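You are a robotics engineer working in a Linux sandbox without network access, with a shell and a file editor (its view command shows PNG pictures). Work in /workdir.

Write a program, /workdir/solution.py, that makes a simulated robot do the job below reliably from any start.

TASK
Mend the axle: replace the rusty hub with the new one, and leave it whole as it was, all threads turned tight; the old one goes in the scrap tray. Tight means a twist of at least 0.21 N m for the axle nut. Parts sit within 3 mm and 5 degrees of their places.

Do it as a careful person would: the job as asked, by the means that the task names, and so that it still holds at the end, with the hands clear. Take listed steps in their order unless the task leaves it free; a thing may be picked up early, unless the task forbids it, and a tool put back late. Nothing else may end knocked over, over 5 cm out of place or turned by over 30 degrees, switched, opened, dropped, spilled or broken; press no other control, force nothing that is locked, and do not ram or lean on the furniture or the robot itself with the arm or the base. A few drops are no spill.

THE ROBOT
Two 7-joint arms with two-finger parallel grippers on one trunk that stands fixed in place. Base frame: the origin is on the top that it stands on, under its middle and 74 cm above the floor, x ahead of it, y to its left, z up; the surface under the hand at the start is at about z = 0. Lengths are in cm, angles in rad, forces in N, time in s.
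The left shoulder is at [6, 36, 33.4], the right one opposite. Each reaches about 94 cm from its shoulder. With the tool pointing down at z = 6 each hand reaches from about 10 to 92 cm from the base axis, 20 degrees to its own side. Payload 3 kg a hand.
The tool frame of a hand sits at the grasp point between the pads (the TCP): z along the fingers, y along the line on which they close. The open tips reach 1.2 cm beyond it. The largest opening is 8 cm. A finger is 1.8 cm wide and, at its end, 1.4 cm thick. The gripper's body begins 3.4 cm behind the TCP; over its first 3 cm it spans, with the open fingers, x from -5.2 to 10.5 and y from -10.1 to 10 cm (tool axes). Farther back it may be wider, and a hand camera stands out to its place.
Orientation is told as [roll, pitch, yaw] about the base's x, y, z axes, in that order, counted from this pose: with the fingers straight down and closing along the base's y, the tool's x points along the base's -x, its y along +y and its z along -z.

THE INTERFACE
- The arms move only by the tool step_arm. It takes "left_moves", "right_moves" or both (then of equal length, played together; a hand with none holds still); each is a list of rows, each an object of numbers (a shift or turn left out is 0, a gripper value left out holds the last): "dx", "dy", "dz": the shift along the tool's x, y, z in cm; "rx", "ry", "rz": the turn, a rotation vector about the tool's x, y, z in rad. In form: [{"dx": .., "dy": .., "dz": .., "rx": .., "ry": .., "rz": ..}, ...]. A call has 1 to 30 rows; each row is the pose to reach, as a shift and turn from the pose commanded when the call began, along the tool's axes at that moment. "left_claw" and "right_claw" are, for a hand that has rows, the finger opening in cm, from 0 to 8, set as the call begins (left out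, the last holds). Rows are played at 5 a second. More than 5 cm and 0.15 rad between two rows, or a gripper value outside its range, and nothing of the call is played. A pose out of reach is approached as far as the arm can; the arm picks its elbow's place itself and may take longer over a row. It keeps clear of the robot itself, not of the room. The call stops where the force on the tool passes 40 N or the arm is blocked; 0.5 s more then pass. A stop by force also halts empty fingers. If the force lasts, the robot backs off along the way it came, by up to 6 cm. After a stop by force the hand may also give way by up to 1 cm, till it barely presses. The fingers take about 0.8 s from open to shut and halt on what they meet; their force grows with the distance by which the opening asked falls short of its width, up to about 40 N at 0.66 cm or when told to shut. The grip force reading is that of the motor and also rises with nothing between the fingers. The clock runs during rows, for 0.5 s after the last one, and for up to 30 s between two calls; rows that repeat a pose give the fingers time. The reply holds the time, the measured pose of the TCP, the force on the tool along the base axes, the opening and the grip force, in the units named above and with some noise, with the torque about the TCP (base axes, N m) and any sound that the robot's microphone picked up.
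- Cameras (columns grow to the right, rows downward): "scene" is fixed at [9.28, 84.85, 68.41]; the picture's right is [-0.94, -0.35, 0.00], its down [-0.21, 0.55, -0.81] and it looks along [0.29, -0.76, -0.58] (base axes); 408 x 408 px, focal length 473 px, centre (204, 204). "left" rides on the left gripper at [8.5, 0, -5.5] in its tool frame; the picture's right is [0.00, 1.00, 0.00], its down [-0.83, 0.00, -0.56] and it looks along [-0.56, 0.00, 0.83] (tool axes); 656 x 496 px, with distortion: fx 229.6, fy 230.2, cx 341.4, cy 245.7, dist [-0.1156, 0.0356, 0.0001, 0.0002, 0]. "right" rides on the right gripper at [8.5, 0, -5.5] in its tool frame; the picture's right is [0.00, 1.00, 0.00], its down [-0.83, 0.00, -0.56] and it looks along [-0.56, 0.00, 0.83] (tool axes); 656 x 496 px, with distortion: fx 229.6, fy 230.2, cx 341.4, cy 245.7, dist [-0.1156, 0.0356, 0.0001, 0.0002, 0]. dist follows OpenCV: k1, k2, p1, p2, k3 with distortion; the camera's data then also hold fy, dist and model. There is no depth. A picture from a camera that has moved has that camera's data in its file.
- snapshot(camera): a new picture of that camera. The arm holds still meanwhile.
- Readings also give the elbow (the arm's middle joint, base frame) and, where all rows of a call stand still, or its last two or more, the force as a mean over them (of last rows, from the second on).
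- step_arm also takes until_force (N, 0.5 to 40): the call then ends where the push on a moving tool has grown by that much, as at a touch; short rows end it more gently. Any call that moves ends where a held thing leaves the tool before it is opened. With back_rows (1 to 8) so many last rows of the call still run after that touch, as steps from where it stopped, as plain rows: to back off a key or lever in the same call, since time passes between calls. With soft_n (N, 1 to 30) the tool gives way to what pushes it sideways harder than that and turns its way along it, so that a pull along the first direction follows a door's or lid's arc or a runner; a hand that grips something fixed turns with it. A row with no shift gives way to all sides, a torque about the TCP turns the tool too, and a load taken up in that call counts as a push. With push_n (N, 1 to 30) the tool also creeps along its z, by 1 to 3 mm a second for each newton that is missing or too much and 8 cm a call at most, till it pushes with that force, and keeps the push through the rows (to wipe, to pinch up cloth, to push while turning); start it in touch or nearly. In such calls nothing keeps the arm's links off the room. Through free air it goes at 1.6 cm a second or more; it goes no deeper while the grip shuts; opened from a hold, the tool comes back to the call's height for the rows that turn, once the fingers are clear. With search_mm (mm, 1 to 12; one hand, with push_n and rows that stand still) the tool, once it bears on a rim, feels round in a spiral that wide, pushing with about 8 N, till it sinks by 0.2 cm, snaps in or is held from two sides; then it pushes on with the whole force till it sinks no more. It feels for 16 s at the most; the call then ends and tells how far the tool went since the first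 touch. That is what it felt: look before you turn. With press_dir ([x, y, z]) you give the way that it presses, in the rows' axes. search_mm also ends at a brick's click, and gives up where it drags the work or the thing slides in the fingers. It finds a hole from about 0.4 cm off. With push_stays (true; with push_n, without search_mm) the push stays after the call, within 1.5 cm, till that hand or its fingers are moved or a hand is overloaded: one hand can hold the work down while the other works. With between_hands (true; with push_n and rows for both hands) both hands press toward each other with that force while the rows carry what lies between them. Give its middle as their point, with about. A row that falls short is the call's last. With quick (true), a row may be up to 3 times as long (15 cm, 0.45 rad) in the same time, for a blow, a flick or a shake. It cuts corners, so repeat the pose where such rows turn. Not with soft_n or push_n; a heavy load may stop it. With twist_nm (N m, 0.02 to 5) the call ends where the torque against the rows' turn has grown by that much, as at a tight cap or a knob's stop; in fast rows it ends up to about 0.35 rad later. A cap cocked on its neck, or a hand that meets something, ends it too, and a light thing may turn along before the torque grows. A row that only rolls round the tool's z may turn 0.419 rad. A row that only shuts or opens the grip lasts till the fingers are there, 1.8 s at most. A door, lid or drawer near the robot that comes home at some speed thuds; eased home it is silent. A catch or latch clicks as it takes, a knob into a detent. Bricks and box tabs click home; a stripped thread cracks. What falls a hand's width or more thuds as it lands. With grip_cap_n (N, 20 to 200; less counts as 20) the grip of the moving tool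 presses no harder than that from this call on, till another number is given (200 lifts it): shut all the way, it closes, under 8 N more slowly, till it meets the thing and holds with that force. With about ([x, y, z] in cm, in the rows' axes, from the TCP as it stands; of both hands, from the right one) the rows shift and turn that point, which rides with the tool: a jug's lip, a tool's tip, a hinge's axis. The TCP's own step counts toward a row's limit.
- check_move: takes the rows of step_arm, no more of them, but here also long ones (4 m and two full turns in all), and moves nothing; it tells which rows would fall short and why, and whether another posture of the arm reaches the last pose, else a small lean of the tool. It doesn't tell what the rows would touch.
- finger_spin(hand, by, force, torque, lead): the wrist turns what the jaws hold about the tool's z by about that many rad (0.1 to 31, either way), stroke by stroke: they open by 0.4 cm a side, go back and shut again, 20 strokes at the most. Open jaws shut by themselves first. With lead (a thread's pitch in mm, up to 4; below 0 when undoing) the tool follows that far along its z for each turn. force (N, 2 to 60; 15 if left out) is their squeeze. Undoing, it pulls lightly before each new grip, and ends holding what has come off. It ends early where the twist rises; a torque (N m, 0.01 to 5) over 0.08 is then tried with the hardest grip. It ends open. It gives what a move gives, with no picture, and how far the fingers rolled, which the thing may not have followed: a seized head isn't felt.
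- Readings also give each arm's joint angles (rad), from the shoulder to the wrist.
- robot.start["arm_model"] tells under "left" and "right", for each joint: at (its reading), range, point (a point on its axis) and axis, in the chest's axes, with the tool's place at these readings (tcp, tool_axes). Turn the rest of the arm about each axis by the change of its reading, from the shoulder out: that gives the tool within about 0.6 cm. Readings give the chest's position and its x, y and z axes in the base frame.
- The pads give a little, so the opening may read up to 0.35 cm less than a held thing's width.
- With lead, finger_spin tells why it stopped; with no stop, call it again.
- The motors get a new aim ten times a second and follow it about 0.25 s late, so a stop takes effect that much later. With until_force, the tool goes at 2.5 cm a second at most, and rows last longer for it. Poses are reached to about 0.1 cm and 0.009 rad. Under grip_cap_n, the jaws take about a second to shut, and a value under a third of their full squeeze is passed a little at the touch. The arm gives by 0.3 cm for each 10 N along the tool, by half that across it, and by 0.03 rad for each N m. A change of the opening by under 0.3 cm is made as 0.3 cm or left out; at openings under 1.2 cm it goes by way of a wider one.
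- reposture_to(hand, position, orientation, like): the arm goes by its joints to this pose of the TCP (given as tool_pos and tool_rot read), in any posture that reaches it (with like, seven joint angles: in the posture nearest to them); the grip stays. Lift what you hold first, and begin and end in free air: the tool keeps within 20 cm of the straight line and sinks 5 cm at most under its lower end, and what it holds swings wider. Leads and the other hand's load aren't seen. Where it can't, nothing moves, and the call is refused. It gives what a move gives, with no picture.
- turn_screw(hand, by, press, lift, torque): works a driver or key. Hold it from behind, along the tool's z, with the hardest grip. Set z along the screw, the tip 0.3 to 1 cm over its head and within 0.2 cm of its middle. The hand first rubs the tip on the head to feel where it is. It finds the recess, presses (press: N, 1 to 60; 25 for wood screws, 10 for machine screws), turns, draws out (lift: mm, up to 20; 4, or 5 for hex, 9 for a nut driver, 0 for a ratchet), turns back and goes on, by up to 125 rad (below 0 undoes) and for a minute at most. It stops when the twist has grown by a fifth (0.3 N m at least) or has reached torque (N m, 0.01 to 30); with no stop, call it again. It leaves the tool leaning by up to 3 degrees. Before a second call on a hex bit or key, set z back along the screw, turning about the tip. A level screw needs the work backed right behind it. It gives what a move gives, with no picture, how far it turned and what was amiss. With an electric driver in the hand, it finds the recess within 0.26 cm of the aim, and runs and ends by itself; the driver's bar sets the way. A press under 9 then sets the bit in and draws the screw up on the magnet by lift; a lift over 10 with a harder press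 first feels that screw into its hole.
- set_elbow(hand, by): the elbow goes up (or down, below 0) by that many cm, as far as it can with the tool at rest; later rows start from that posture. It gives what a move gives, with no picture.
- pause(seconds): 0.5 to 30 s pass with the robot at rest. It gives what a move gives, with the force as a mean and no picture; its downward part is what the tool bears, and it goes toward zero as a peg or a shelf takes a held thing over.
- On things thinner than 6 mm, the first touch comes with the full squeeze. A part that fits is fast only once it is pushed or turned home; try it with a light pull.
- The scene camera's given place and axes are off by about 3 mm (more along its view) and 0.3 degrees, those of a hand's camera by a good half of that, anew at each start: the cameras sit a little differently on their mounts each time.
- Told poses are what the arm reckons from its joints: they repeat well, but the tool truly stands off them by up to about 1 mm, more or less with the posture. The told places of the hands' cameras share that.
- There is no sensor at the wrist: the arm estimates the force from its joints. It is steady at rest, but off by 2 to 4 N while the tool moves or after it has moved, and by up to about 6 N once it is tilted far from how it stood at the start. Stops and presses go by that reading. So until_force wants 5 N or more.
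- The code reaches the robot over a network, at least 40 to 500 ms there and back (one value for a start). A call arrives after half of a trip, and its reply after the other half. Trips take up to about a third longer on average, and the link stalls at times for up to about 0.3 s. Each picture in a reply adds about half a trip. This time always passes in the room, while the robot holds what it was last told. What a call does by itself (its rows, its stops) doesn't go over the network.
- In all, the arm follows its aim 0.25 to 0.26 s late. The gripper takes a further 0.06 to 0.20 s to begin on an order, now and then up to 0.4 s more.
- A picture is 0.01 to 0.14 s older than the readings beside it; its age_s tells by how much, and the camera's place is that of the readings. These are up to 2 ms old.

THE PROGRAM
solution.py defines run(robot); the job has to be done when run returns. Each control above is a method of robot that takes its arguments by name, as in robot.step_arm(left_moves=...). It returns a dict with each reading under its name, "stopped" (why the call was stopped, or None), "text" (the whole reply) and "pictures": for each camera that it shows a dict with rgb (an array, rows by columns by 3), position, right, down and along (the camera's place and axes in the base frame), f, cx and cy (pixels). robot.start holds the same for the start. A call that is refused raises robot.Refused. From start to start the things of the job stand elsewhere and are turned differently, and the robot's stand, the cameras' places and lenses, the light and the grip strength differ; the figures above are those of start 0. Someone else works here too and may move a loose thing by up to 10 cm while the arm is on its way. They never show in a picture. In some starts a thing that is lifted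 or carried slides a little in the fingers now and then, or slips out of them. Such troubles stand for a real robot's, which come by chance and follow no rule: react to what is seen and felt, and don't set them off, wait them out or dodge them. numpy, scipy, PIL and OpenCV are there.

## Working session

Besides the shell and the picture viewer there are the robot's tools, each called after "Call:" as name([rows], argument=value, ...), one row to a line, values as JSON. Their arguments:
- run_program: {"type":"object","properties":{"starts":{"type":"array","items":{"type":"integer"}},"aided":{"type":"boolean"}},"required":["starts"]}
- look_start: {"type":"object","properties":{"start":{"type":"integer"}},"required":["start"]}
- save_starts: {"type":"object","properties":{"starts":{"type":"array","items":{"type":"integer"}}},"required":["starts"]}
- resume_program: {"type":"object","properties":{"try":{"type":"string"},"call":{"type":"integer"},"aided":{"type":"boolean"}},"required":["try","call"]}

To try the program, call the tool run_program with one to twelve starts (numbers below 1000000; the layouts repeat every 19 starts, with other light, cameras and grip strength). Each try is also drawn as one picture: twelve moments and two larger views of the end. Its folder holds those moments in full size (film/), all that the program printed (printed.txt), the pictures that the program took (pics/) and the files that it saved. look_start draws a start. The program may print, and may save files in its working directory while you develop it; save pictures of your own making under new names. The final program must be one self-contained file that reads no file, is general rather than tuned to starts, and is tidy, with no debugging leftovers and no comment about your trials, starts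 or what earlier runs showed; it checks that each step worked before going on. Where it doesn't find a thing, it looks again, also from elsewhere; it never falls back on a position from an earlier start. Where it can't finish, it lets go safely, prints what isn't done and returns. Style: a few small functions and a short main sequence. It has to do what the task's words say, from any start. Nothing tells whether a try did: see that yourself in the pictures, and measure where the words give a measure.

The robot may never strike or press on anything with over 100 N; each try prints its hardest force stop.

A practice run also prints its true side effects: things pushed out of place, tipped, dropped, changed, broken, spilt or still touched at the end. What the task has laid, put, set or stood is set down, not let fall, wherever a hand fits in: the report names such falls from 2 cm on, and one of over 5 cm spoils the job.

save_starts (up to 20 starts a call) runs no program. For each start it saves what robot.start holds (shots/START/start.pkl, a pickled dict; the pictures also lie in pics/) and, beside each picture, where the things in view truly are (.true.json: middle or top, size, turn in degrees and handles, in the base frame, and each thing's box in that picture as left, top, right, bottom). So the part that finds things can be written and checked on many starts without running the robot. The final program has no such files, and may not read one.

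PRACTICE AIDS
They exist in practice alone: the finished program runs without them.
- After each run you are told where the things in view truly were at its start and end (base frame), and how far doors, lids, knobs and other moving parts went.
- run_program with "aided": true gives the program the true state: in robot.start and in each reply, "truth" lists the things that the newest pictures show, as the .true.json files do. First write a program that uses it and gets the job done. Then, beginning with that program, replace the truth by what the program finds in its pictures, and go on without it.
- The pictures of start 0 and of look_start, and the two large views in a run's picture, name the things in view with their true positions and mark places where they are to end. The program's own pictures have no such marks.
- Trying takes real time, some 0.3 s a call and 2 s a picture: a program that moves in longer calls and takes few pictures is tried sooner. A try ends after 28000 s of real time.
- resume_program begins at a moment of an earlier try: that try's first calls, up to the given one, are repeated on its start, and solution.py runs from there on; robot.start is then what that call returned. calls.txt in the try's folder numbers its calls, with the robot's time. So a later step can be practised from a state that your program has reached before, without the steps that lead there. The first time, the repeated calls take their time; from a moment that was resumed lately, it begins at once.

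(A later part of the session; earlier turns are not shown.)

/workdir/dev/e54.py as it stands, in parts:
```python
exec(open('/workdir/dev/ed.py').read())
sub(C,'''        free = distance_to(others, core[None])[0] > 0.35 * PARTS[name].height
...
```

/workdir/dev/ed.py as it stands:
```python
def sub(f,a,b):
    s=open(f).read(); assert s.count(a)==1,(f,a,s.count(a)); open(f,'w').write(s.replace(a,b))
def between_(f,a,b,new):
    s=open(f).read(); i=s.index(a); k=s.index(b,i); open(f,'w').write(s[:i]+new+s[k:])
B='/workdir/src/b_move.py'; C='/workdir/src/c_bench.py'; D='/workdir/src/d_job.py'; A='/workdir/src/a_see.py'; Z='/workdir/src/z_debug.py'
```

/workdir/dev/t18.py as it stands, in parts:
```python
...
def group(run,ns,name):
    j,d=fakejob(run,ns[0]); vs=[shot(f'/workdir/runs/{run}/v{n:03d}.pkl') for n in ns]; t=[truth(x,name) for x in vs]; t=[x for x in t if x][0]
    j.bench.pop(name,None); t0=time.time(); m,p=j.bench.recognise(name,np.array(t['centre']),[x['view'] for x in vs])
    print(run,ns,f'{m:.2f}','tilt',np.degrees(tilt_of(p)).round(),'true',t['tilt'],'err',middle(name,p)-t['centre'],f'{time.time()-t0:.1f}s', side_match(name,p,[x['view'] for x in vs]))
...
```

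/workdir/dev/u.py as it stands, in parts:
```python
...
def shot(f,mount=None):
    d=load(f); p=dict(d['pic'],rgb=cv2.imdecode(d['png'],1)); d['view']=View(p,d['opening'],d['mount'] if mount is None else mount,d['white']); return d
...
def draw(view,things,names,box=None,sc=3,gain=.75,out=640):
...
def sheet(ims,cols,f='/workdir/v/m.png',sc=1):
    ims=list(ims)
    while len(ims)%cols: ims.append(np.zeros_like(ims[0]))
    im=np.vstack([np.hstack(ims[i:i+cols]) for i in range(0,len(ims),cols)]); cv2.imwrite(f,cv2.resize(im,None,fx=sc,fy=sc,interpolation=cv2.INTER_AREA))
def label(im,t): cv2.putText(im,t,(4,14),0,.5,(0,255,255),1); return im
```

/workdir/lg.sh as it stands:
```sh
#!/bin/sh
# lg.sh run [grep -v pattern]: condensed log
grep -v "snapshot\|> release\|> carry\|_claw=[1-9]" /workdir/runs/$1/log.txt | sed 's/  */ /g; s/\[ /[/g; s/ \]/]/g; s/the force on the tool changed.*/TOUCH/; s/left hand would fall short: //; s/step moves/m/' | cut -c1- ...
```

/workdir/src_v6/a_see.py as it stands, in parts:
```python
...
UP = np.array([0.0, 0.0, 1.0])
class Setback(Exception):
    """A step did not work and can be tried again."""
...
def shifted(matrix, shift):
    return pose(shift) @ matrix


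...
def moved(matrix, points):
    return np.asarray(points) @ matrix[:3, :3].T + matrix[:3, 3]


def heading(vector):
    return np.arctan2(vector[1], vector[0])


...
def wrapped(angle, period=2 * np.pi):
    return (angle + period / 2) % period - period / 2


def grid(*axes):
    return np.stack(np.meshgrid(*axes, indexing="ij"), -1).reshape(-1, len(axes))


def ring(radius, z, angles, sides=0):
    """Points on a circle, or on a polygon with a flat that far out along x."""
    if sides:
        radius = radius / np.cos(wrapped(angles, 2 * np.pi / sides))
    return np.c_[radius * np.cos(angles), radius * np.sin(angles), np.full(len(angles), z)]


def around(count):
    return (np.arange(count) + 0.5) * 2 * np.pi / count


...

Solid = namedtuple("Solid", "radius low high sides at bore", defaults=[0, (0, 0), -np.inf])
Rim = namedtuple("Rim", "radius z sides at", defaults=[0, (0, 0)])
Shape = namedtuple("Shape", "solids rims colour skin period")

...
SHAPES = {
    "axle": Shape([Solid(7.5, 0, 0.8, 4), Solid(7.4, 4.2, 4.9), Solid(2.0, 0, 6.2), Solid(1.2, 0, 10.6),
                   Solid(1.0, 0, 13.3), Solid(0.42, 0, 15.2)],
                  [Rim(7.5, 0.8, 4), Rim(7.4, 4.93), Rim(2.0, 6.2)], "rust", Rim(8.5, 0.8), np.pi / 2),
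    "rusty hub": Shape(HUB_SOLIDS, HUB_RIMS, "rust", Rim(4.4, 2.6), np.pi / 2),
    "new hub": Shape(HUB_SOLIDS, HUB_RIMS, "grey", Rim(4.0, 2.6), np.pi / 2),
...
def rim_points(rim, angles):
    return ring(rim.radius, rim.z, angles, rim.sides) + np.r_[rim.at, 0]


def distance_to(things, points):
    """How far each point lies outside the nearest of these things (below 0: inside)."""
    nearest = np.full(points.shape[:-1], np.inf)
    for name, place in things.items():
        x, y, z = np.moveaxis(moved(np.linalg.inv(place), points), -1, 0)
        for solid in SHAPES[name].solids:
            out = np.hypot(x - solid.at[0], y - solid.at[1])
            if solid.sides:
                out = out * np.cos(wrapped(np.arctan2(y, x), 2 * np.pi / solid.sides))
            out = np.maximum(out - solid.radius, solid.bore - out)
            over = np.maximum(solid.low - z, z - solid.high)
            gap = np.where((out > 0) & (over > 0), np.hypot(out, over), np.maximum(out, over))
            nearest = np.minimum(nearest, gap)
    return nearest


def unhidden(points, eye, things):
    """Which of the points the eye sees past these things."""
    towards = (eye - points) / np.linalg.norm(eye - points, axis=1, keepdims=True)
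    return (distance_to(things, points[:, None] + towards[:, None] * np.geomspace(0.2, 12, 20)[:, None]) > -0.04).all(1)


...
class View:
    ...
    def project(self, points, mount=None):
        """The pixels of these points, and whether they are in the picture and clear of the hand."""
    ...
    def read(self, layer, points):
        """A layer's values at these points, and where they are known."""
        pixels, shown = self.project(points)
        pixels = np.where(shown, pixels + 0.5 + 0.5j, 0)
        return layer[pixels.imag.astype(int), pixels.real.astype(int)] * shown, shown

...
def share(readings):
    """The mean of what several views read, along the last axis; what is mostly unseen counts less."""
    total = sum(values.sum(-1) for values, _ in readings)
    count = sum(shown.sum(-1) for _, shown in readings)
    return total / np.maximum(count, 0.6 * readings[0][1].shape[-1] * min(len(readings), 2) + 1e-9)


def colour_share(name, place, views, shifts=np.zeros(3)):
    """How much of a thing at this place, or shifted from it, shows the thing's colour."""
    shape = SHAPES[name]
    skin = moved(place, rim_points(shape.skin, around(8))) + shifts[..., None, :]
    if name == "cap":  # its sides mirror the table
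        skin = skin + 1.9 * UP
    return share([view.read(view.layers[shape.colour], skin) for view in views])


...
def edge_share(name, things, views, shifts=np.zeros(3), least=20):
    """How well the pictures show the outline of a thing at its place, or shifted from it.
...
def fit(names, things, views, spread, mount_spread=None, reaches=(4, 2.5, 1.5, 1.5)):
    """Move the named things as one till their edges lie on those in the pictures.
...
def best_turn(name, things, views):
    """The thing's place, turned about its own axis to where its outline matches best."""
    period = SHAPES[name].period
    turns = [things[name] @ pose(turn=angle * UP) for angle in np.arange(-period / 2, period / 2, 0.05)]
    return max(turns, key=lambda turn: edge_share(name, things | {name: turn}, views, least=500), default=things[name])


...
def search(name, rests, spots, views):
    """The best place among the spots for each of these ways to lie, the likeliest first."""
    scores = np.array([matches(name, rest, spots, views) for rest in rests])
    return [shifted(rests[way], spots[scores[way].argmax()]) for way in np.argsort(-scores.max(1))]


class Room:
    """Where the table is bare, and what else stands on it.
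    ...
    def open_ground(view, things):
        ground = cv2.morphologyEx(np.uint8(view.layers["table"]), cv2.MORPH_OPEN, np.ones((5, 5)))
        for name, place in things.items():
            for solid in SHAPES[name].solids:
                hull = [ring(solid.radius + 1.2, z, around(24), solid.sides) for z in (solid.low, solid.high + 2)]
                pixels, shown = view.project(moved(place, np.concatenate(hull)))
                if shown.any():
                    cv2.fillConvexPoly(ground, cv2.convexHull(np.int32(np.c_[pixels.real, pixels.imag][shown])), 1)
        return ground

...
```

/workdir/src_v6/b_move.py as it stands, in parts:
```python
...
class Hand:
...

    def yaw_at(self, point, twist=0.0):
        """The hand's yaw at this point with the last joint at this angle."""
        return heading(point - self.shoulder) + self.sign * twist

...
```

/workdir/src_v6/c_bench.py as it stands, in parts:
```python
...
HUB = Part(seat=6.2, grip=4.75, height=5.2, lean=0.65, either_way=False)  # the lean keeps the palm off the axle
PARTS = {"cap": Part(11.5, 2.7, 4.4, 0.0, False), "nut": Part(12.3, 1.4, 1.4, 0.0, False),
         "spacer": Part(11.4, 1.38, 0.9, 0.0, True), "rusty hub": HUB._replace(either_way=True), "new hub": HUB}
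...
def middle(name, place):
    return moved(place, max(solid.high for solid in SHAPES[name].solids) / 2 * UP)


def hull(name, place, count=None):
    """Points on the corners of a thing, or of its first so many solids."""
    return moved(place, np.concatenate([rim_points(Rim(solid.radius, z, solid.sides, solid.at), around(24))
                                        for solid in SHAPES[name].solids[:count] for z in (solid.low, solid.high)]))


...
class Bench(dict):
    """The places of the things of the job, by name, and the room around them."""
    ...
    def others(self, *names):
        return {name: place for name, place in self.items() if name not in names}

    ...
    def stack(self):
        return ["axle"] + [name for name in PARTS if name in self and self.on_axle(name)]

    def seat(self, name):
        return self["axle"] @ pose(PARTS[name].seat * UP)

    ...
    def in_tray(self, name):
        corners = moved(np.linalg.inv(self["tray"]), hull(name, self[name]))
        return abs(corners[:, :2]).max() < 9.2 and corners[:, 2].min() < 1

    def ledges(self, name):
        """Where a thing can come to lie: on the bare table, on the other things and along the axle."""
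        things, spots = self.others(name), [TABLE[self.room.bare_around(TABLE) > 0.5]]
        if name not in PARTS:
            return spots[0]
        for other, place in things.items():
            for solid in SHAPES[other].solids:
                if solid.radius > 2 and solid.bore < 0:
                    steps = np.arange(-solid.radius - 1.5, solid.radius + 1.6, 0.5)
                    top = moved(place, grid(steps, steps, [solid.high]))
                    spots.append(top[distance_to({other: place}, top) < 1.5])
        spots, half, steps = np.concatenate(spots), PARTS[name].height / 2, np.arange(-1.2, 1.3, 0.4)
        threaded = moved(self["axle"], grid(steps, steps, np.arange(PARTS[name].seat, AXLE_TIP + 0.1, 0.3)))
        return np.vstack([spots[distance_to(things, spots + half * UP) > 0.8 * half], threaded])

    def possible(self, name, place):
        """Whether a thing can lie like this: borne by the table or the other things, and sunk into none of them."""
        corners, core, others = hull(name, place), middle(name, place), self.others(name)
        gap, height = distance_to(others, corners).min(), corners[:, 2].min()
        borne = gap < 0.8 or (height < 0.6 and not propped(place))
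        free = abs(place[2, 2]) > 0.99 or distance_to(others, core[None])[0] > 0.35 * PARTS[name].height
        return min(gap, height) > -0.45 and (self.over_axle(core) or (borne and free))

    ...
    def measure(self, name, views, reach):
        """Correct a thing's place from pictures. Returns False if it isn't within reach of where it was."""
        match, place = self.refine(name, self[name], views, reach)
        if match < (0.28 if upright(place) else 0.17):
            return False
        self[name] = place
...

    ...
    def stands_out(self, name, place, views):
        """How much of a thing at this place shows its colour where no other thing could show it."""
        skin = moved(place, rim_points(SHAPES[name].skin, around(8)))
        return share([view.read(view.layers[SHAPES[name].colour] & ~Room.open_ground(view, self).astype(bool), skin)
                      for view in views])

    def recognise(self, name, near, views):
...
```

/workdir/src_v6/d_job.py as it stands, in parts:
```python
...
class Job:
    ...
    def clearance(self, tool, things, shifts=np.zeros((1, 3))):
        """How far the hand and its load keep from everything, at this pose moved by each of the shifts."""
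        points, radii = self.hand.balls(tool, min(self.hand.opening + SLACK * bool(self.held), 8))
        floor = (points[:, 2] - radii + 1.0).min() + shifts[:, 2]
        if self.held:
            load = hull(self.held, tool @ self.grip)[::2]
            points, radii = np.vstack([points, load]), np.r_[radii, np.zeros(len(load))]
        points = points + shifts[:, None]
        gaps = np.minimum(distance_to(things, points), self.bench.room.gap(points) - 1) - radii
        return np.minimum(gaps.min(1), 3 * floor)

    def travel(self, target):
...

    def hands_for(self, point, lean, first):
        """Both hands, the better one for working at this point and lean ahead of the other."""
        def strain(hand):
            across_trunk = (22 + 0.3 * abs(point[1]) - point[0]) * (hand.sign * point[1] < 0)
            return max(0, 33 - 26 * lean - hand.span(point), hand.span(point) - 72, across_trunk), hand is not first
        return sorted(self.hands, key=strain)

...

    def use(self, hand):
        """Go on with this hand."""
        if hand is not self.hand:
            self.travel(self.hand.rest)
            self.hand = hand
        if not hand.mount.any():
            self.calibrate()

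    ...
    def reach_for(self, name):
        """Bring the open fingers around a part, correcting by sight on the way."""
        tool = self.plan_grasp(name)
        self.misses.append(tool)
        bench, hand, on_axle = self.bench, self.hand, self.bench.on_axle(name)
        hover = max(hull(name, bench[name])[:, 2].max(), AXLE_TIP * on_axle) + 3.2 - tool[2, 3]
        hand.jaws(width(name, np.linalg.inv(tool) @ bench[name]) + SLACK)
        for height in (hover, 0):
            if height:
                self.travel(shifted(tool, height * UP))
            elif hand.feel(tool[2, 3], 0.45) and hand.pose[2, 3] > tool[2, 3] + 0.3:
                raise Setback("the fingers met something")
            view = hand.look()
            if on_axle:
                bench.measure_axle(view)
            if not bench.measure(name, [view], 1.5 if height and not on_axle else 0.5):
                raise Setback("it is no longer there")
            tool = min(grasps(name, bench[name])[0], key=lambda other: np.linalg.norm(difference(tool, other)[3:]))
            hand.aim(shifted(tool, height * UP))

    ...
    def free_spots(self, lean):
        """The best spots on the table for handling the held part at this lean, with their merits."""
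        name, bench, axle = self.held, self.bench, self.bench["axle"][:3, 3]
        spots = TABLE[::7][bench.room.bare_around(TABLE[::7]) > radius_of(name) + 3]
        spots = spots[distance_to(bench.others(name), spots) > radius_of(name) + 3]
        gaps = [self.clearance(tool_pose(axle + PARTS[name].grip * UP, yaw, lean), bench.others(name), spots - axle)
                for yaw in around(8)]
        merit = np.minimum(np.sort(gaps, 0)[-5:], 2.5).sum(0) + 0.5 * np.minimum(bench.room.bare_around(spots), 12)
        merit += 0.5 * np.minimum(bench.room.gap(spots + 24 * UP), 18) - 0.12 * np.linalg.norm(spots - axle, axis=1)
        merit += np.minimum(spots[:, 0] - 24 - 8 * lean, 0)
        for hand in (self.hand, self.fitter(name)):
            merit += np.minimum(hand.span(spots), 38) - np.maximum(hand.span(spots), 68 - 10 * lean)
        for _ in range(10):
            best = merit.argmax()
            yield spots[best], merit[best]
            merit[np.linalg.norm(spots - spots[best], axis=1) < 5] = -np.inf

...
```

View /workdir/v/m.png

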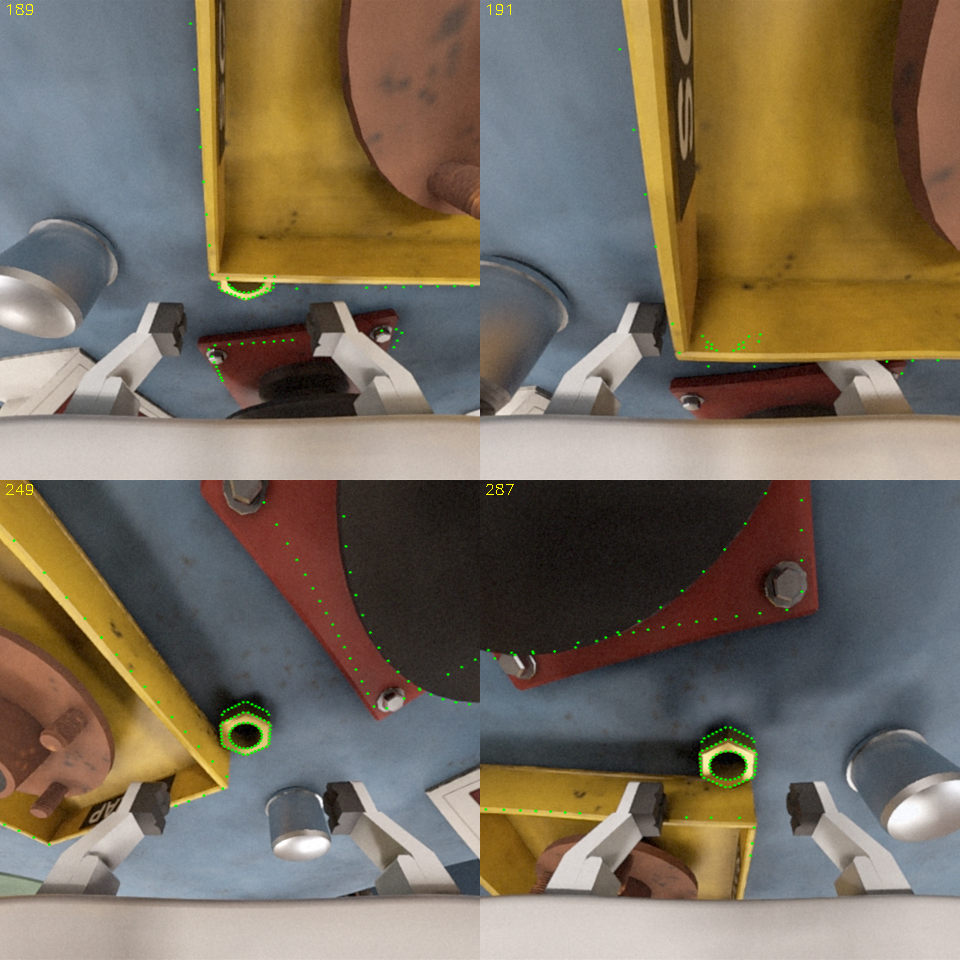

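```bash
cd /workdir && cat > dev/t61.py <<'E'
exec(open('/workdir/dev/u.py').read())
ims=[]
for run,ns in (('039_start114',(20,25,27)),('039_start118',(20,23,25))):
  fs=sorted(glob.glob(f'/workdir/runs/{run}/v*.pkl'))
  th=shot(fs[11])['things']; m=shot(fs[11])['mount']
  print(np.degrees(heading(th['axle'][:3,0])))
  for f in (fs[5],fs[7],fs[8]):
    d=shot(f,m); v=d['view']
    ims.append(label(draw(v,th,['axle'],sc=2,out=400),f[-8:]))
sheet(ims,3)
E
python3 dev/t61.py; grep "axle \[" runs/039_start114/log.txt | cut -c1-120
```

```text
-3.2056719431131766
-0.022806286671128495
 27   52.7     axle [34.96 14.06 -0.01] [-0.05 -0.11 -0.01] [ 0.11  0.12 -0.16  0.    0.   -0.  ]
 31   57.6     axle [34.98 14.02 -0.02] [ 0.02 -0.03 -0.  ] 
 34   63.1     axle [34.98 14.02 -0.01] [ 0.01 -0.    0.01] 
 49   90.1     axle [34.98 14.04  0.01] [-0.    0.02  0.01] 
 52   96.2     axle [34.99 14.03 -0.  ] [ 0.01 -0.01 -0.01] 
 81  337.4     axle [34.96 14.05 -0.  ] [-0.03  0.02  0.  ] 
 84  343.3     axle [34.97 14.01 -0.01] [ 0.01 -0.04 -0.  ] 
105  379.6     axle [34.95 14.03  0.  ] [-0.02  0.02  0.01] 
107  385.3     axle [34.98 14.01  0.02] [ 0.03 -0.02  0.02] 
135  436.7     axle [34.99 14.04  0.02] [0.01 0.03 0.  ] 
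179  515.2     axle [34.99 14.05  0.02] [ 0.    0.01 -0.  ] 
237  637.9     axle [35.06 14.05  0.07] [0.07 0.   0.05] [-0.06 -0.08 -0.04 -0.    0.    0.  ]
294  769.6     axle [34.97 14.02  0.05] [-0.09 -0.03 -0.02] 
314  960.8     axle [34.97 14.02  0.04] [ 0.    0.   -0.01] 
```

View /workdir/v/m.png

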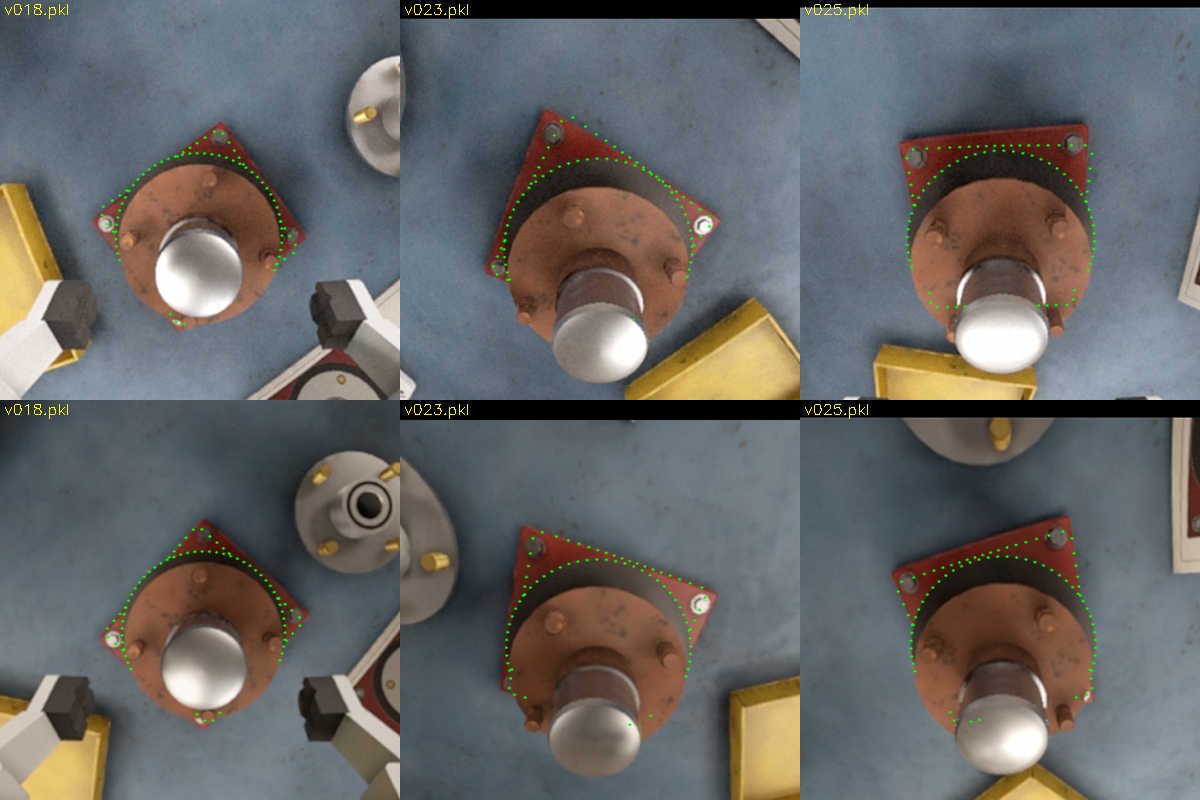

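```bash
cd /workdir && cat > dev/t62.py <<'E'
exec(open('/workdir/dev/u.py').read())
ims=[]
for s in (114,116,118,119,122,123):
  run=f'039_start{s}'
  fs=sorted(glob.glob(f'/workdir/runs/{run}/v*.pkl'))
  th=shot(fs[11])['things']; m=shot(fs[11])['mount']
  ax=np.arange(-11,11.01,0.05); P=grid(ax,ax,[0.8])+th['axle'][:3,3]*[1,1,0]
  acc=np.zeros((len(P),3)); w=np.zeros(len(P))
  for f in fs[5:10]:
    v=shot(f,m)['view']; px,sh=v.project(P)
    ok=sh&unhidden(P+0.1*UP,v.eye,{k:th[k] for k in('axle','rusty hub','cap')})
    c=np.stack([ndimage.map_coordinates(v.picture['rgb'][...,i].astype(float),[px.imag,px.real],order=1) for i in (2,1,0)],1)
    acc+=c*ok[:,None]; w+=ok
  im=(acc/np.maximum(w,1)[:,None]).reshape(len(ax),len(ax),3).astype(np.uint8)[::-1,::-1].copy()
  for k in (7.5,8.5):
    for sg in (-1,1):
      i=int(220+sg*k*20); im[i,::6]=(0,255,0); im[::6,i]=(0,255,0)
  ims.append(label(im,f"{s} yaw {np.degrees(heading(th['axle'][:3,0])):.1f}"))
sheet(ims,3)
E
python3 dev/t62.py
```

```text
(no output)
```

View /workdir/v/m.png

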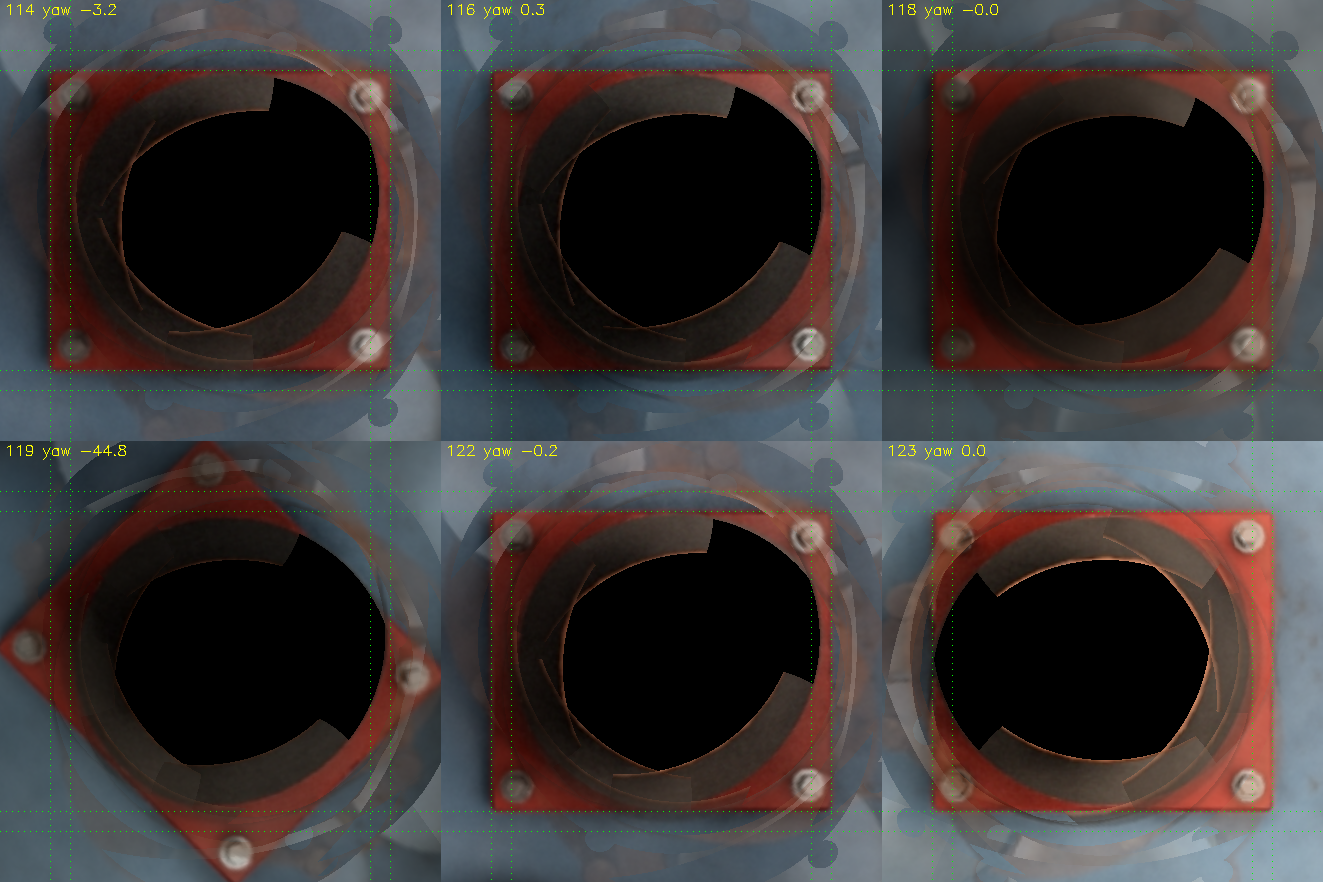

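```bash
cd /workdir && ./lg.sh 039_start116 185 | awk '$1>=138 && $1<=152 || $1>=163 && $1<=176 || $1>=189 && $1<=197' | grep -v "> check\|axle \["; echo; ./lg.sh 039_start114 200 | awk '$1>=140 && $1<=152'
```

```text
138 411.6 m=5 [35. 9.04 18.52] [-0.01 0.65 0.02] F [1. 1. -0.] op 6.8 
139 411.6 measure new hub True m=0.70 at [35.07 8.99 8.89] yaw -88 tilt 0
139 411.6 < put_on new hub True at [35.07 8.99 8.89] yaw -88 tilt 0 cpu 21
139 411.6 > put_on spacer 
139 411.6 > take spacer at [37.97 56. 0.45] yaw 79 tilt 0
142 418.8 m=24 [38. 56.06 10.1] [0. 0. 0.59] F [-0. -0. 1.] op 6.38 q [-0.7 0. 0.1 2.8 -0. 0.3 0.] 
143 420.1 m=3 [37.97 56. 4.12] [0. 0. 0.59] F [0. 2. 1.] op 6.38 
144 420.1 measure spacer True m=0.74 at [37.96 55.98 0.47] yaw 79 tilt 0
145 422.6 m=8 force=8 [37.98 56.02 1.41] [0. 0. 0.59] F [-0. 2. 1.] op 6.38 
146 422.6 measure spacer True m=0.63 at [37.96 55.99 0.49] yaw 79 tilt 0
147 424.2 m=1 _claw=0 [37.98 56.01 1.41] [0. 0. 0.59] F [-0. 2. 1.] op 3.42 
148 425.4 m=2 [38.01 55.99 2.94] [0. 0. 0.59] F [-0. 1. -1.] op 0.0 the held thing left the tool; the commanded pose is now the 
148 425.4 SETBACK it slipped out of the fingers
148 425.4 > recover spacer 
150 427.9 m=3 [38. 56.03 5.91] [0. 0. 0.59] F [1. 1. -0.] op 1.6 
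150 427.9 > find spacer 
163 444.9 refines [38. 56. 0.] 0.80/0 0.36/90 0.31/90 0.18/90 0.21/90 0.80/0 0.64/17 0.80/0 => 1.00 [38.15 56.18 0.47] 3
163 444.9 < find spacer None at [38.15 56.18 0.47] yaw 0 tilt 0 cpu 26
163 444.9 > put_on spacer 
163 444.9 > take spacer at [38.15 56.18 0.47] yaw 0 tilt 0
166 452.9 m=18 [38.13 56.18 4.16] [-0. 0. 0.39] F [0. 0. -0.] op 6.38 q [-0.5 0.3 -0. 2.8 0.1 0.1 -0.2] 
167 452.9 measure spacer True m=0.75 at [38.15 56.21 0.49] yaw 0 tilt 0
168 455.4 m=8 force=8 [38.14 56.18 1.45] [-0. 0. 0.39] F [1. 0. 2.] op 6.38 
169 455.4 measure spacer True m=0.68 at [38.13 56.19 0.51] yaw 0 tilt 0
170 457.1 m=1 _claw=0 [38.13 56.18 1.45] [-0. 0. 0.39] F [1. 0. 2.] op 3.5 
171 458.4 m=2 [38.15 56.21 2.91] [-0. 0. 0.39] F [1. -0. -0.] op 0.0 the held thing left the tool; the commanded pose is now the 
171 458.4 SETBACK it slipped out of the fingers
171 458.4 > recover spacer 
173 460.7 m=3 [38.13 56.18 5.87] [-0. 0. 0.39] F [0. -0. -0.] op 1.6 
174 463.5 m=11 [38.15 56.14 43.06] [-0. 0. 0.39] F [1. 2. 0.] op 1.6 
175 466.7 m=12 [60.03 24.02 42.97] [0. -0. -0.] F [-1. 1. 1.] op 1.6 
176 467.9 repo [60.02 24.03 42.97] [0. -0. -0.] F [-1. 1. 1.] op 1.6 q [-0.1 -0. 0.3 1.9 0. 1.3 0.2] 
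176 467.9 > find spacer 
189 486.7 refines [38. 56. 0.] 0.81/0 0.35/90 0.27/90 0.20/90 0.22/90 0.81/0 0.63/16 0.81/0 => 1.01 [37.93 56.31 0.46] 3
189 486.7 < find spacer None at [37.93 56.31 0.46] yaw 67 tilt 0 cpu 30
189 486.7 > put_on spacer 
189 486.7 > take spacer at [37.93 56.31 0.46] yaw 67 tilt 0
192 494.9 m=18 [37.97 56.29 4.12] [-0. -0. 0.39] F [1. 0. 0.] op 6.38 q [-0.4 0.3 -0.1 2.8 0.3 0.1 -0.4] 
193 494.9 measure spacer False m=0.00 at [37.93 56.31 0.46] yaw 67 tilt 0
193 494.9 SETBACK it is no longer there
193 494.9 > recover spacer 
195 497.3 m=2 [37.94 56.28 4.52] [0. -0. 0.39] F [0. 1. -2.] op 8.02 
196 497.3 measure spacer False m=0.00 at [37.93 56.31 0.46] yaw 67 tilt 0
196 497.3 > find spacer 

140 450.8 m=5 [35.02 14.06 18.58] [-0. 0.65 -1.56] F [-1. 1. -0.] op 6.79 
140 450.8 > check new hub 
141 450.8 measure new hub True m=0.72 at [34.96 14.03 8.85] yaw 0 tilt 0
141 450.8 < put_on new hub True at [34.96 14.03 8.85] yaw 0 tilt 0 cpu 25
141 450.8 > put_on spacer 
141 450.8 > take spacer at [46.36 -17.85 0.42] yaw -11 tilt 0
144 457.4 m=14 [46.39 -17.78 3.99] [0. 0. -0.99] F [-1. 1. 0.] op 6.4 q [0.6 0.8 0.4 1.7 -0.4 0.7 0.2] 
145 457.4 measure spacer True m=0.79 at [46.36 -17.83 0.39] yaw -11 tilt 0
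146 460.7 m=8 force=8 [46.4 -17.8 1.33] [0.01 0. -0.99] F [0. 1. -0.] op 6.4 
147 460.7 measure spacer True m=0.75 at [46.37 -17.86 0.38] yaw -11 tilt 0
148 462.6 m=2 [46.35 -17.83 1.23] [-0. 0. -0.98] F [1. 0. 0.] op 6.4 
149 464.7 m=1 _claw=0 [46.39 -17.83 1.27] [-0. 0. -0.98] F [1. 0. 0.] op 3.43 
150 466.1 m=2 [46.37 -17.82 2.8] [-0. 0. -0.98] F [-1. 1. 1.] op 0.88 the held thing left the tool; the commanded pose is now the 
150 466.1 SETBACK it slipped out of the fingers
150 466.1 > recover spacer 
152 469.1 m=3 [46.34 -17.79 5.81] [-0. 0. -0.98] F [-1. 1. 2.] op 2.5 
152 469.1 > find spacer 
```

```bash
cd /workdir && cat > dev/t63.py <<'E'
import glob,re,numpy as np
rows=[]
for f in sorted(glob.glob('/workdir/runs/0[23][0-9]_*/log.txt')):
    L=open(f).read().split('\n'); who=None
    for i,l in enumerate(L):
        m=re.search(r'> take (cap|nut|spacer|rusty hub|new hub) at \[\s*(\S+)\s+(\S+)\s+(\S+?)\s*\].*?tilt (\d+)',l)
        if m: who=m.group(1); z0=float(m.group(4)); tilt=int(m.group(5))
        m=re.search(r'_claw=0 \[\s*(\S+)\s+(\S+)\s+(\S+?)\s*\] \[\s*(\S+)\s+(\S+)\s+(\S+?)\s*\].* op (\S+)',l)
        if m and who and 'PRACTICE' not in ' '.join(L[i-3:i]):
            res='ok'
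            for k,n in enumerate(L[i+1:i+40]):
                if 'PRACTICE' in n: res='prac';break
                if 'left the tool' in n: res=f'LOST{k}';break
                if 'SETBACK' in n: res='sb';break
                if '_claw=' in n or 'fing' in n: break
            rows.append((f.split('/')[-2],who,z0,tilt,float(m.group(3)),float(m.group(5)),float(m.group(7)),res))
for w in ('cap','nut','spacer','rusty hub','new hub'):
    r=[x for x in rows if x[1]==w and x[3]<5 and x[7]!='prac']
    print(w,len(r),'lost',[(x[0][:3]+x[0][9:],x[4],x[7]) for x in r if x[7].startswith('LOST')])
r=[x for x in rows if x[1]=='spacer' and x[3]<5 and x[2]<1 and x[7]=='ok']
print(np.percentile([x[4] for x in r],[0,10,50,90,100]),len(r))
E
python3 dev/t63.py
```

```text
cap 161 lost [('03724', 2.7, 'LOST2')]
nut 117 lost [('02540', 1.41, 'LOST2'), ('034102', 1.5, 'LOST2'), ('03510', 1.33, 'LOST3'), ('0355', 1.35, 'LOST1'), ('0365', 1.5, 'LOST1'), ('03815', 1.45, 'LOST2')]
spacer 104 lost [('03494', 1.26, 'LOST2'), ('03494', 1.41, 'LOST2'), ('039114', 1.27, 'LOST0'), ('039116', 1.41, 'LOST0'), ('039116', 1.45, 'LOST0')]
rusty hub 52 lost []
new hub 65 lost [('03382', 4.8, 'LOST2'), ('03394', 4.77, 'LOST2'), ('03394', 4.83, 'LOST2'), ('03479', 4.85, 'LOST2'), ('039119', 4.87, 'LOST2')]
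[1.24 1.3  1.37 1.46 1.49] 49
```

```bash
cd /workdir && cat > dev/e70.py <<'E'
exec(open('/workdir/dev/ed.py').read())
sub(A,'''Solid = namedtuple("Solid", "radius low high sides at bore", defaults=[0, (0, 0), -np.inf])
Rim = namedtuple("Rim", "radius z sides at", defaults=[0, (0, 0)])
''','''# Solids and rims are round, or have so many sides; they may lie off the axis, or be longer at both ends along y.
Solid = namedtuple("Solid", "radius low high sides at longer bore", defaults=[0, (0, 0), 0, -np.inf])
Rim = namedtuple("Rim", "radius z sides at longer", defaults=[0, (0, 0), 0])
''')
sub(A,'''    "axle": Shape([Solid(7.5, 0, 0.8, 4), Solid(7.4, 4.2, 4.9), Solid(2.0, 0, 6.2), Solid(1.2, 0, 10.6),
                   Solid(1.0, 0, 13.3), Solid(0.42, 0, 15.2)],
                  [Rim(7.5, 0.8, 4), Rim(7.4, 4.93), Rim(2.0, 6.2)], "rust", Rim(8.5, 0.8), np.pi / 2),
''','''    "axle": Shape([Solid(7.5, 0, 0.8, 4, longer=1), Solid(7.4, 4.2, 4.9), Solid(2.0, 0, 6.2), Solid(1.2, 0, 10.6),
                   Solid(1.0, 0, 13.3), Solid(0.42, 0, 15.2)],
                  [Rim(7.5, 0.8, 4, longer=1), Rim(7.4, 4.93), Rim(2.0, 6.2)], "rust", Rim(7, 0.8, 4), np.pi),
''')
sub(A,'''    return ring(rim.radius, rim.z, angles, rim.sides) + np.r_[rim.at, 0]
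''','''    points = ring(rim.radius, rim.z, angles, rim.sides)
    return points + np.r_[rim.at, 0] + np.sign(points) * [0, rim.longer, 0]


def corners(solid, margin=0, headroom=0):
    """Points round both ends of a solid."""
    return np.vstack([rim_points(Rim(solid.radius + margin, z, solid.sides, solid.at, solid.longer), around(24))
                      for z in (solid.low, solid.high + headroom)])
''')
sub(A,'''            out = np.hypot(x - solid.at[0], y - solid.at[1])
            if solid.sides:
                out = out * np.cos(wrapped(np.arctan2(y, x), 2 * np.pi / solid.sides))
''','''            across = x - solid.at[0], np.maximum(abs(y - solid.at[1]) - solid.longer, 0)
            out = np.hypot(*across)
            if solid.sides:
                out = out * np.cos(wrapped(heading(across), 2 * np.pi / solid.sides))
''')
sub(A,'''                hull = [ring(solid.radius + 1.2, z, around(24), solid.sides) for z in (solid.low, solid.high + 2)]
                pixels, shown = view.project(moved(place, np.concatenate(hull)))
''','''                pixels, shown = view.project(moved(place, corners(solid, 1.2 - solid.longer, 2)))
''')
sub(C,'''    return moved(place, np.concatenate([rim_points(Rim(solid.radius, z, solid.sides, solid.at), around(24))
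                                        for solid in SHAPES[name].solids[:count] for z in (solid.low, solid.high)]))
''','''    return moved(place, np.vstack([corners(solid) for solid in SHAPES[name].solids[:count]]))
''')
sub(C,'''        corners = moved(np.linalg.inv(self["tray"]), hull(name, self[name]))
        return abs(corners[:, :2]).max() < 9.2 and corners[:, 2].min() < 1
''','''        points = moved(np.linalg.inv(self["tray"]), hull(name, self[name]))
        return abs(points[:, :2]).max() < 9.2 and points[:, 2].min() < 1
''')
sub(C,'''        corners, core, others = hull(name, place), middle(name, place), self.others(name)
        gap, height = distance_to(others, corners).min(), corners[:, 2].min()
''','''        points, core, others = hull(name, place), middle(name, place), self.others(name)
        gap, height = distance_to(others, points).min(), points[:, 2].min()
''')
sub(C,'''    def ledges(self, name):''','''    def hidden(self, name, eye):
        """Whether the other things hide most of a part from the eye."""
        return unhidden(hull(name, self[name], 1)[24:], eye, self.others(name)).mean() < 0.5

    def ledges(self, name):''')
sub(B,'''    def yaw_at(self, point, twist=0.0):''','''    def outside(self, points, lean):
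        """How far these points lie outside the space in which the hand works well at this lean."""
        x, y, span = points[..., 0], points[..., 1], self.span(points)
        behind_trunk = (22 + 0.3 * abs(y) - x) * (self.sign * y < 0)
        return np.max([33 - 26 * lean - span, span - 72, behind_trunk], 0).clip(0)

    def yaw_at(self, point, twist=0.0):''')
between_(D,'''    def hands_for(self''','''    def use(self''','''    def hands_for(self, point, lean, favoured):
        """Both hands, the better one for working at this point and lean ahead of the other."""
        return sorted(self.hands, key=lambda hand: hand.outside(point, lean) - 2 * (hand is favoured))

    def fitter(self, name):
        """The hand that takes this part off the axle or puts it on."""
        return min(self.hands, key=lambda hand: hand.outside(self.bench["axle"][:3, 3], PARTS[name].lean))

''')
sub(D,'''            merit += np.minimum(hand.span(spots), 38) - np.maximum(hand.span(spots), 68 - 10 * lean)
''','''            merit += np.minimum(hand.span(spots), 38) - np.maximum(hand.span(spots), 68 - 10 * lean)
            merit -= 5 * hand.outside(spots, lean)
''')
sub(D,'''            if not bench.measure(name, [view], 1.5 if height and not on_axle else 0.5):
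                raise Setback("it is no longer there")
''','''            reach = 1.5 if height and not on_axle else 0.5
            if not bench.hidden(name, view.eye) and not bench.measure(name, [view], reach):
                raise Setback("it is no longer there")
''')
sub(D,'''        floor = (points[:, 2] - radii + 1.0).min() + shifts[:, 2]
''','''        floor, fingers = (points[:, 2] - radii + 1.0).min() + shifts[:, 2], np.flatnonzero(radii < 1.3)
''')
sub(D,'''        return np.minimum(gaps.min(1), 3 * floor)
''','''        return np.min([gaps.min(1), 3 * gaps[:, fingers].min(1).clip(max=0) + gaps.min(1).clip(0), 3 * floor], 0)
''')
E
python3 dev/e70.py; grep -n "def clearance" -A 12 src/d_job.py
```

```text
26:    def clearance(self, tool, things, shifts=np.zeros((1, 3))):
27-        """How far the hand and its load keep from everything, at this pose moved by each of the shifts."""
28-        points, radii = self.hand.balls(tool, min(self.hand.opening + SLACK * bool(self.held), 8))
29-        floor, fingers = (points[:, 2] - radii + 1.0).min() + shifts[:, 2], np.flatnonzero(radii < 1.3)
30-        if self.held:
31-            load = hull(self.held, tool @ self.grip)[::2]
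32-            points, radii = np.vstack([points, load]), np.r_[radii, np.zeros(len(load))]
33-        points = points + shifts[:, None]
34-        gaps = np.minimum(distance_to(things, points), self.bench.room.gap(points) - 1) - radii
35-        return np.min([gaps.min(1), 3 * gaps[:, fingers].min(1).clip(max=0) + gaps.min(1).clip(0), 3 * floor], 0)
36-
37-    def travel(self, target):
38-        """Go to the target, as low as the things in between allow. Close to them the hand feels its way down."""
```

```bash
cd /workdir && cat > dev/e71.py <<'E'
exec(open('/workdir/dev/ed.py').read())
sub(D,'''        floor, fingers = (points[:, 2] - radii + 1.0).min() + shifts[:, 2], np.flatnonzero(radii < 1.3)
''','''        floor = (points[:, 2] - radii + 1.0).min() + shifts[:, 2]
''')
sub(D,'''        return np.min([gaps.min(1), 3 * gaps[:, fingers].min(1).clip(max=0) + gaps.min(1).clip(0), 3 * floor], 0)
''','''        gaps[(gaps < 0) & (radii > 0) & (radii < 1.3)] *= 3  # the fingers' balls have no room to spare
        return np.minimum(gaps.min(1), 3 * floor)
''')
sub(A,'corners(solid, 1.2 - solid.longer, 2)','corners(solid, 1.2, 2)')
sub(A,'"rust", Rim(7, 0.8, 4), np.pi),','None, None, np.pi),')
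sub(A,'''def distance_to(things, points):''','''def skin_of(name, place):
    """Points at which a thing shows its colour."""
    return moved(place, rim_points(SHAPES[name].skin, around(8)))


def distance_to(things, points):''')
sub(A,'''    shape = SHAPES[name]
    skin = moved(place, rim_points(shape.skin, around(8))) + shifts[..., None, :]
    if name == "cap":  # its sides mirror the table
        skin = skin + 1.9 * UP
    return share([view.read(view.layers[shape.colour], skin) for view in views])
''','''    skin = skin_of(name, place) + shifts[..., None, :]
    if name == "cap":  # its sides mirror the table
        skin = skin + 1.9 * UP
    return share([view.read(view.layers[SHAPES[name].colour], skin) for view in views])
''')
sub(C,'''        skin = moved(place, rim_points(SHAPES[name].skin, around(8)))
        return share([view.read(view.layers[SHAPES[name].colour] & ~Room.open_ground(view, self).astype(bool), skin)
                      for view in views])
''','''        layers = [view.layers[SHAPES[name].colour] & ~Room.open_ground(view, self).astype(bool) for view in views]
        return share([view.read(layer, skin_of(name, place)) for view, layer in zip(views, layers)])
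''')
sub(C,'unhidden(hull(name, self[name], 1)[24:], eye,','unhidden(skin_of(name, self[name]), eye,')
E
python3 dev/e71.py
cat > dev/t64.py <<'E'
# axle survey + calibration, offline, over recorded runs
import sys
src=sys.argv[1]
exec(open('/workdir/dev/u.py').read().replace('/workdir/src/',f'/workdir/{src}/'))
errs=[]
for run in sorted(glob.glob('/workdir/runs/039_*')+glob.glob('/workdir/runs/034_*')):
    fs=sorted(glob.glob(run+'/v*.pkl')); ds=[shot(f,np.zeros(6)) for f in fs[:10]]
    if ds[5]['side']!='left' or 'calibrate' not in ds[5]['stack'] or 'calibrate' not in ds[9]['stack']: continue
    b=Bench(ds[5]['things']); b['axle']=shifted(b['rusty hub'],-HUB.seat*UP)
    b['axle']=best_turn('axle',b,[d['view'] for d in ds[:5]]); b.update({n:b.seat(n) for n in('spacer','nut','cap')})
    vs=[d['view'] for d in ds[5:]]; m=np.zeros(6)
    for v in vs: v.mount=m
    p=fit(b.stack(),b,vs,(0.5,0.07,0.0),[0.17]*3+[0.003]*3); b.update(p)
    a=b['axle'][:3,3]; t=np.array([round(a[0]/5)*5,round((a[1]+1)/5)*5-1,0])
    e=a-t
    if abs(e).max()<0.5: errs.append(e)
    print(run[-8:],a,f"yaw {np.degrees(heading(b['axle'][:3,0])):.1f} hub {np.degrees(heading(b['rusty hub'][:3,0])):.1f} e={edge_share('axle',b,vs):.2f}",m[:3])
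print(np.mean(errs,0),np.std(errs,0).round(3)*10)
E
python3 dev/t64.py src_v6 > /tmp/o1 & python3 dev/t64.py src > /tmp/o2; wait; paste -d'\n' /tmp/o1 /tmp/o2
```

```text
start102 [30.06  9.02 -0.04] yaw -0.6 hub 1.4 e=0.55 [-0.08 -0.08 -0.2 ]
start102 [30.06  9.03 -0.05] yaw -0.1 hub -1.7 e=0.70 [-0.08 -0.05 -0.22]
start106 [34.98 13.99 -0.03] yaw 0.1 hub -0.8 e=0.51 [-0.04 -0.03 -0.53]
start106 [34.98 14.   -0.03] yaw 0.0 hub -1.6 e=0.68 [-0.04 -0.02 -0.53]
start107 [34.93 13.97 -0.07] yaw 0.0 hub -0.8 e=0.52 [ 0.01 -0.12 -0.26]
start107 [34.92 13.97 -0.07] yaw 0.0 hub -1.6 e=0.69 [ 0.01 -0.12 -0.26]
start108 [35.06  9.03 -0.02] yaw -0.7 hub 1.3 e=0.50 [-0.09  0.01 -0.07]
start108 [35.06  9.04 -0.02] yaw 0.0 hub -1.7 e=0.67 [-0.1   0.03 -0.09]
_start79 [29.97  9.07 -0.03] yaw 2.5 hub -1.2 e=0.55 [ 0.04 -0.22  0.22]
_start79 [29.97  9.07 -0.04] yaw 0.4 hub -1.3 e=0.71 [ 0.04 -0.19  0.2 ]
_start80 [34.94  4.06 -0.02] yaw -0.1 hub -1.0 e=0.51 [ 0.21  0.02 -0.36]
_start80 [34.94  4.07 -0.01] yaw -0.2 hub -1.8 e=0.67 [ 0.2   0.04 -0.36]
_start81 [27.55  6.34  0.01] yaw -45.3 hub -43.3 e=0.53 [ 0.03 -0.05  0.11]
_start81 [27.55  6.34  0.  ] yaw -45.1 hub -46.8 e=0.70 [ 0.04 -0.04  0.11]
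_start82 [30.06  8.98  0.02] yaw -3.3 hub 1.6 e=0.55 [ 0.11 -0.08 -0.07]
_start82 [30.06  8.97  0.01] yaw 0.1 hub 1.3 e=0.73 [ 0.11 -0.06 -0.08]
_start91 [35.04  3.98  0.01] yaw -0.1 hub 1.9 e=0.55 [-0.01 -0.06  0.13]
_start91 [35.04  3.98  0.01] yaw 0.0 hub 1.2 e=0.70 [-0.02 -0.05  0.12]
_start94 [30.    3.96  0.01] yaw -0.2 hub 1.8 e=0.50 [-0.01  0.02  0.13]
_start94 [30.    3.96  0.01] yaw -0.0 hub 1.2 e=0.66 [-0.02  0.03  0.12]
_start95 [35.03 14.01 -0.02] yaw 0.3 hub -0.6 e=0.53 [ 0.23  0.03 -0.13]
_start95 [35.03 14.01 -0.02] yaw 0.1 hub 1.3 e=0.70 [ 0.23  0.04 -0.13]
start114 [34.96 14.06 -0.01] yaw -4.6 hub 0.3 e=0.44 [ 0.11  0.12 -0.16]
start114 [34.96 14.06 -0.03] yaw -0.0 hub 1.2 e=0.67 [ 0.11  0.16 -0.17]
start115 [29.98  8.94 -0.  ] yaw -0.1 hub -0.9 e=0.54 [-0.09 -0.01 -0.24]
start115 [29.98  8.94 -0.  ] yaw -0.3 hub 0.9 e=0.70 [-0.09 -0.01 -0.24]
start116 [35.05  9.   -0.01] yaw -0.2 hub 1.8 e=0.55 [-0.04  0.   -0.05]
start116 [35.05  9.   -0.01] yaw 0.2 hub 1.4 e=0.73 [-0.04  0.01 -0.06]
start117 [30.07  8.96  0.04] yaw -0.6 hub 1.4 e=0.50 [ 0.12 -0.09 -0.34]
start117 [30.07  8.96  0.03] yaw 0.2 hub -1.5 e=0.67 [ 0.11 -0.07 -0.36]
start118 [34.97  3.99 -0.01] yaw -0.3 hub -1.2 e=0.53 [-0.24  0.06  0.39]
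start118 [34.98  3.99 -0.01] yaw -0.1 hub 1.1 e=0.69 [-0.24  0.07  0.38]
start119 [27.63  6.41  0.02] yaw -45.2 hub -43.2 e=0.53 [-0.01  0.12  0.35]
start119 [27.64  6.41  0.01] yaw -45.0 hub -43.8 e=0.71 [-0.01  0.13  0.34]
start120 [29.95  8.97 -0.04] yaw -5.2 hub -0.3 e=0.49 [0.08 0.01 0.07]
start120 [29.95  8.97 -0.05] yaw -0.0 hub 1.2 e=0.71 [0.08 0.04 0.05]
start121 [30.03  8.98 -0.03] yaw -0.2 hub 1.8 e=0.57 [-0.19 -0.02 -0.38]
start121 [30.03  8.97 -0.03] yaw 0.2 hub 1.4 e=0.73 [-0.2  -0.01 -0.39]
start122 [34.94 14.04 -0.02] yaw -0.1 hub 1.9 e=0.52 [ 0.16  0.13 -0.31]
start122 [34.94 14.04 -0.02] yaw 0.3 hub -1.4 e=0.70 [ 0.16  0.14 -0.32]
start124 [35.04  3.95  0.01] yaw -0.4 hub 1.6 e=0.55 [0.05 0.01 0.06]
start124 [35.05  3.95  0.  ] yaw -0.0 hub -1.7 e=0.71 [0.05 0.02 0.05]
start125 [35.04 13.92  0.02] yaw 0.1 hub -0.8 e=0.54 [-0.08 -0.13 -0.15]
start125 [35.04 13.92  0.03] yaw 0.3 hub -1.4 e=0.70 [-0.08 -0.13 -0.15]
[ 0.01 -0.01 -0.01] [0.48 0.41 0.25]
[ 0.01 -0.   -0.02] [0.48 0.42 0.25]
```

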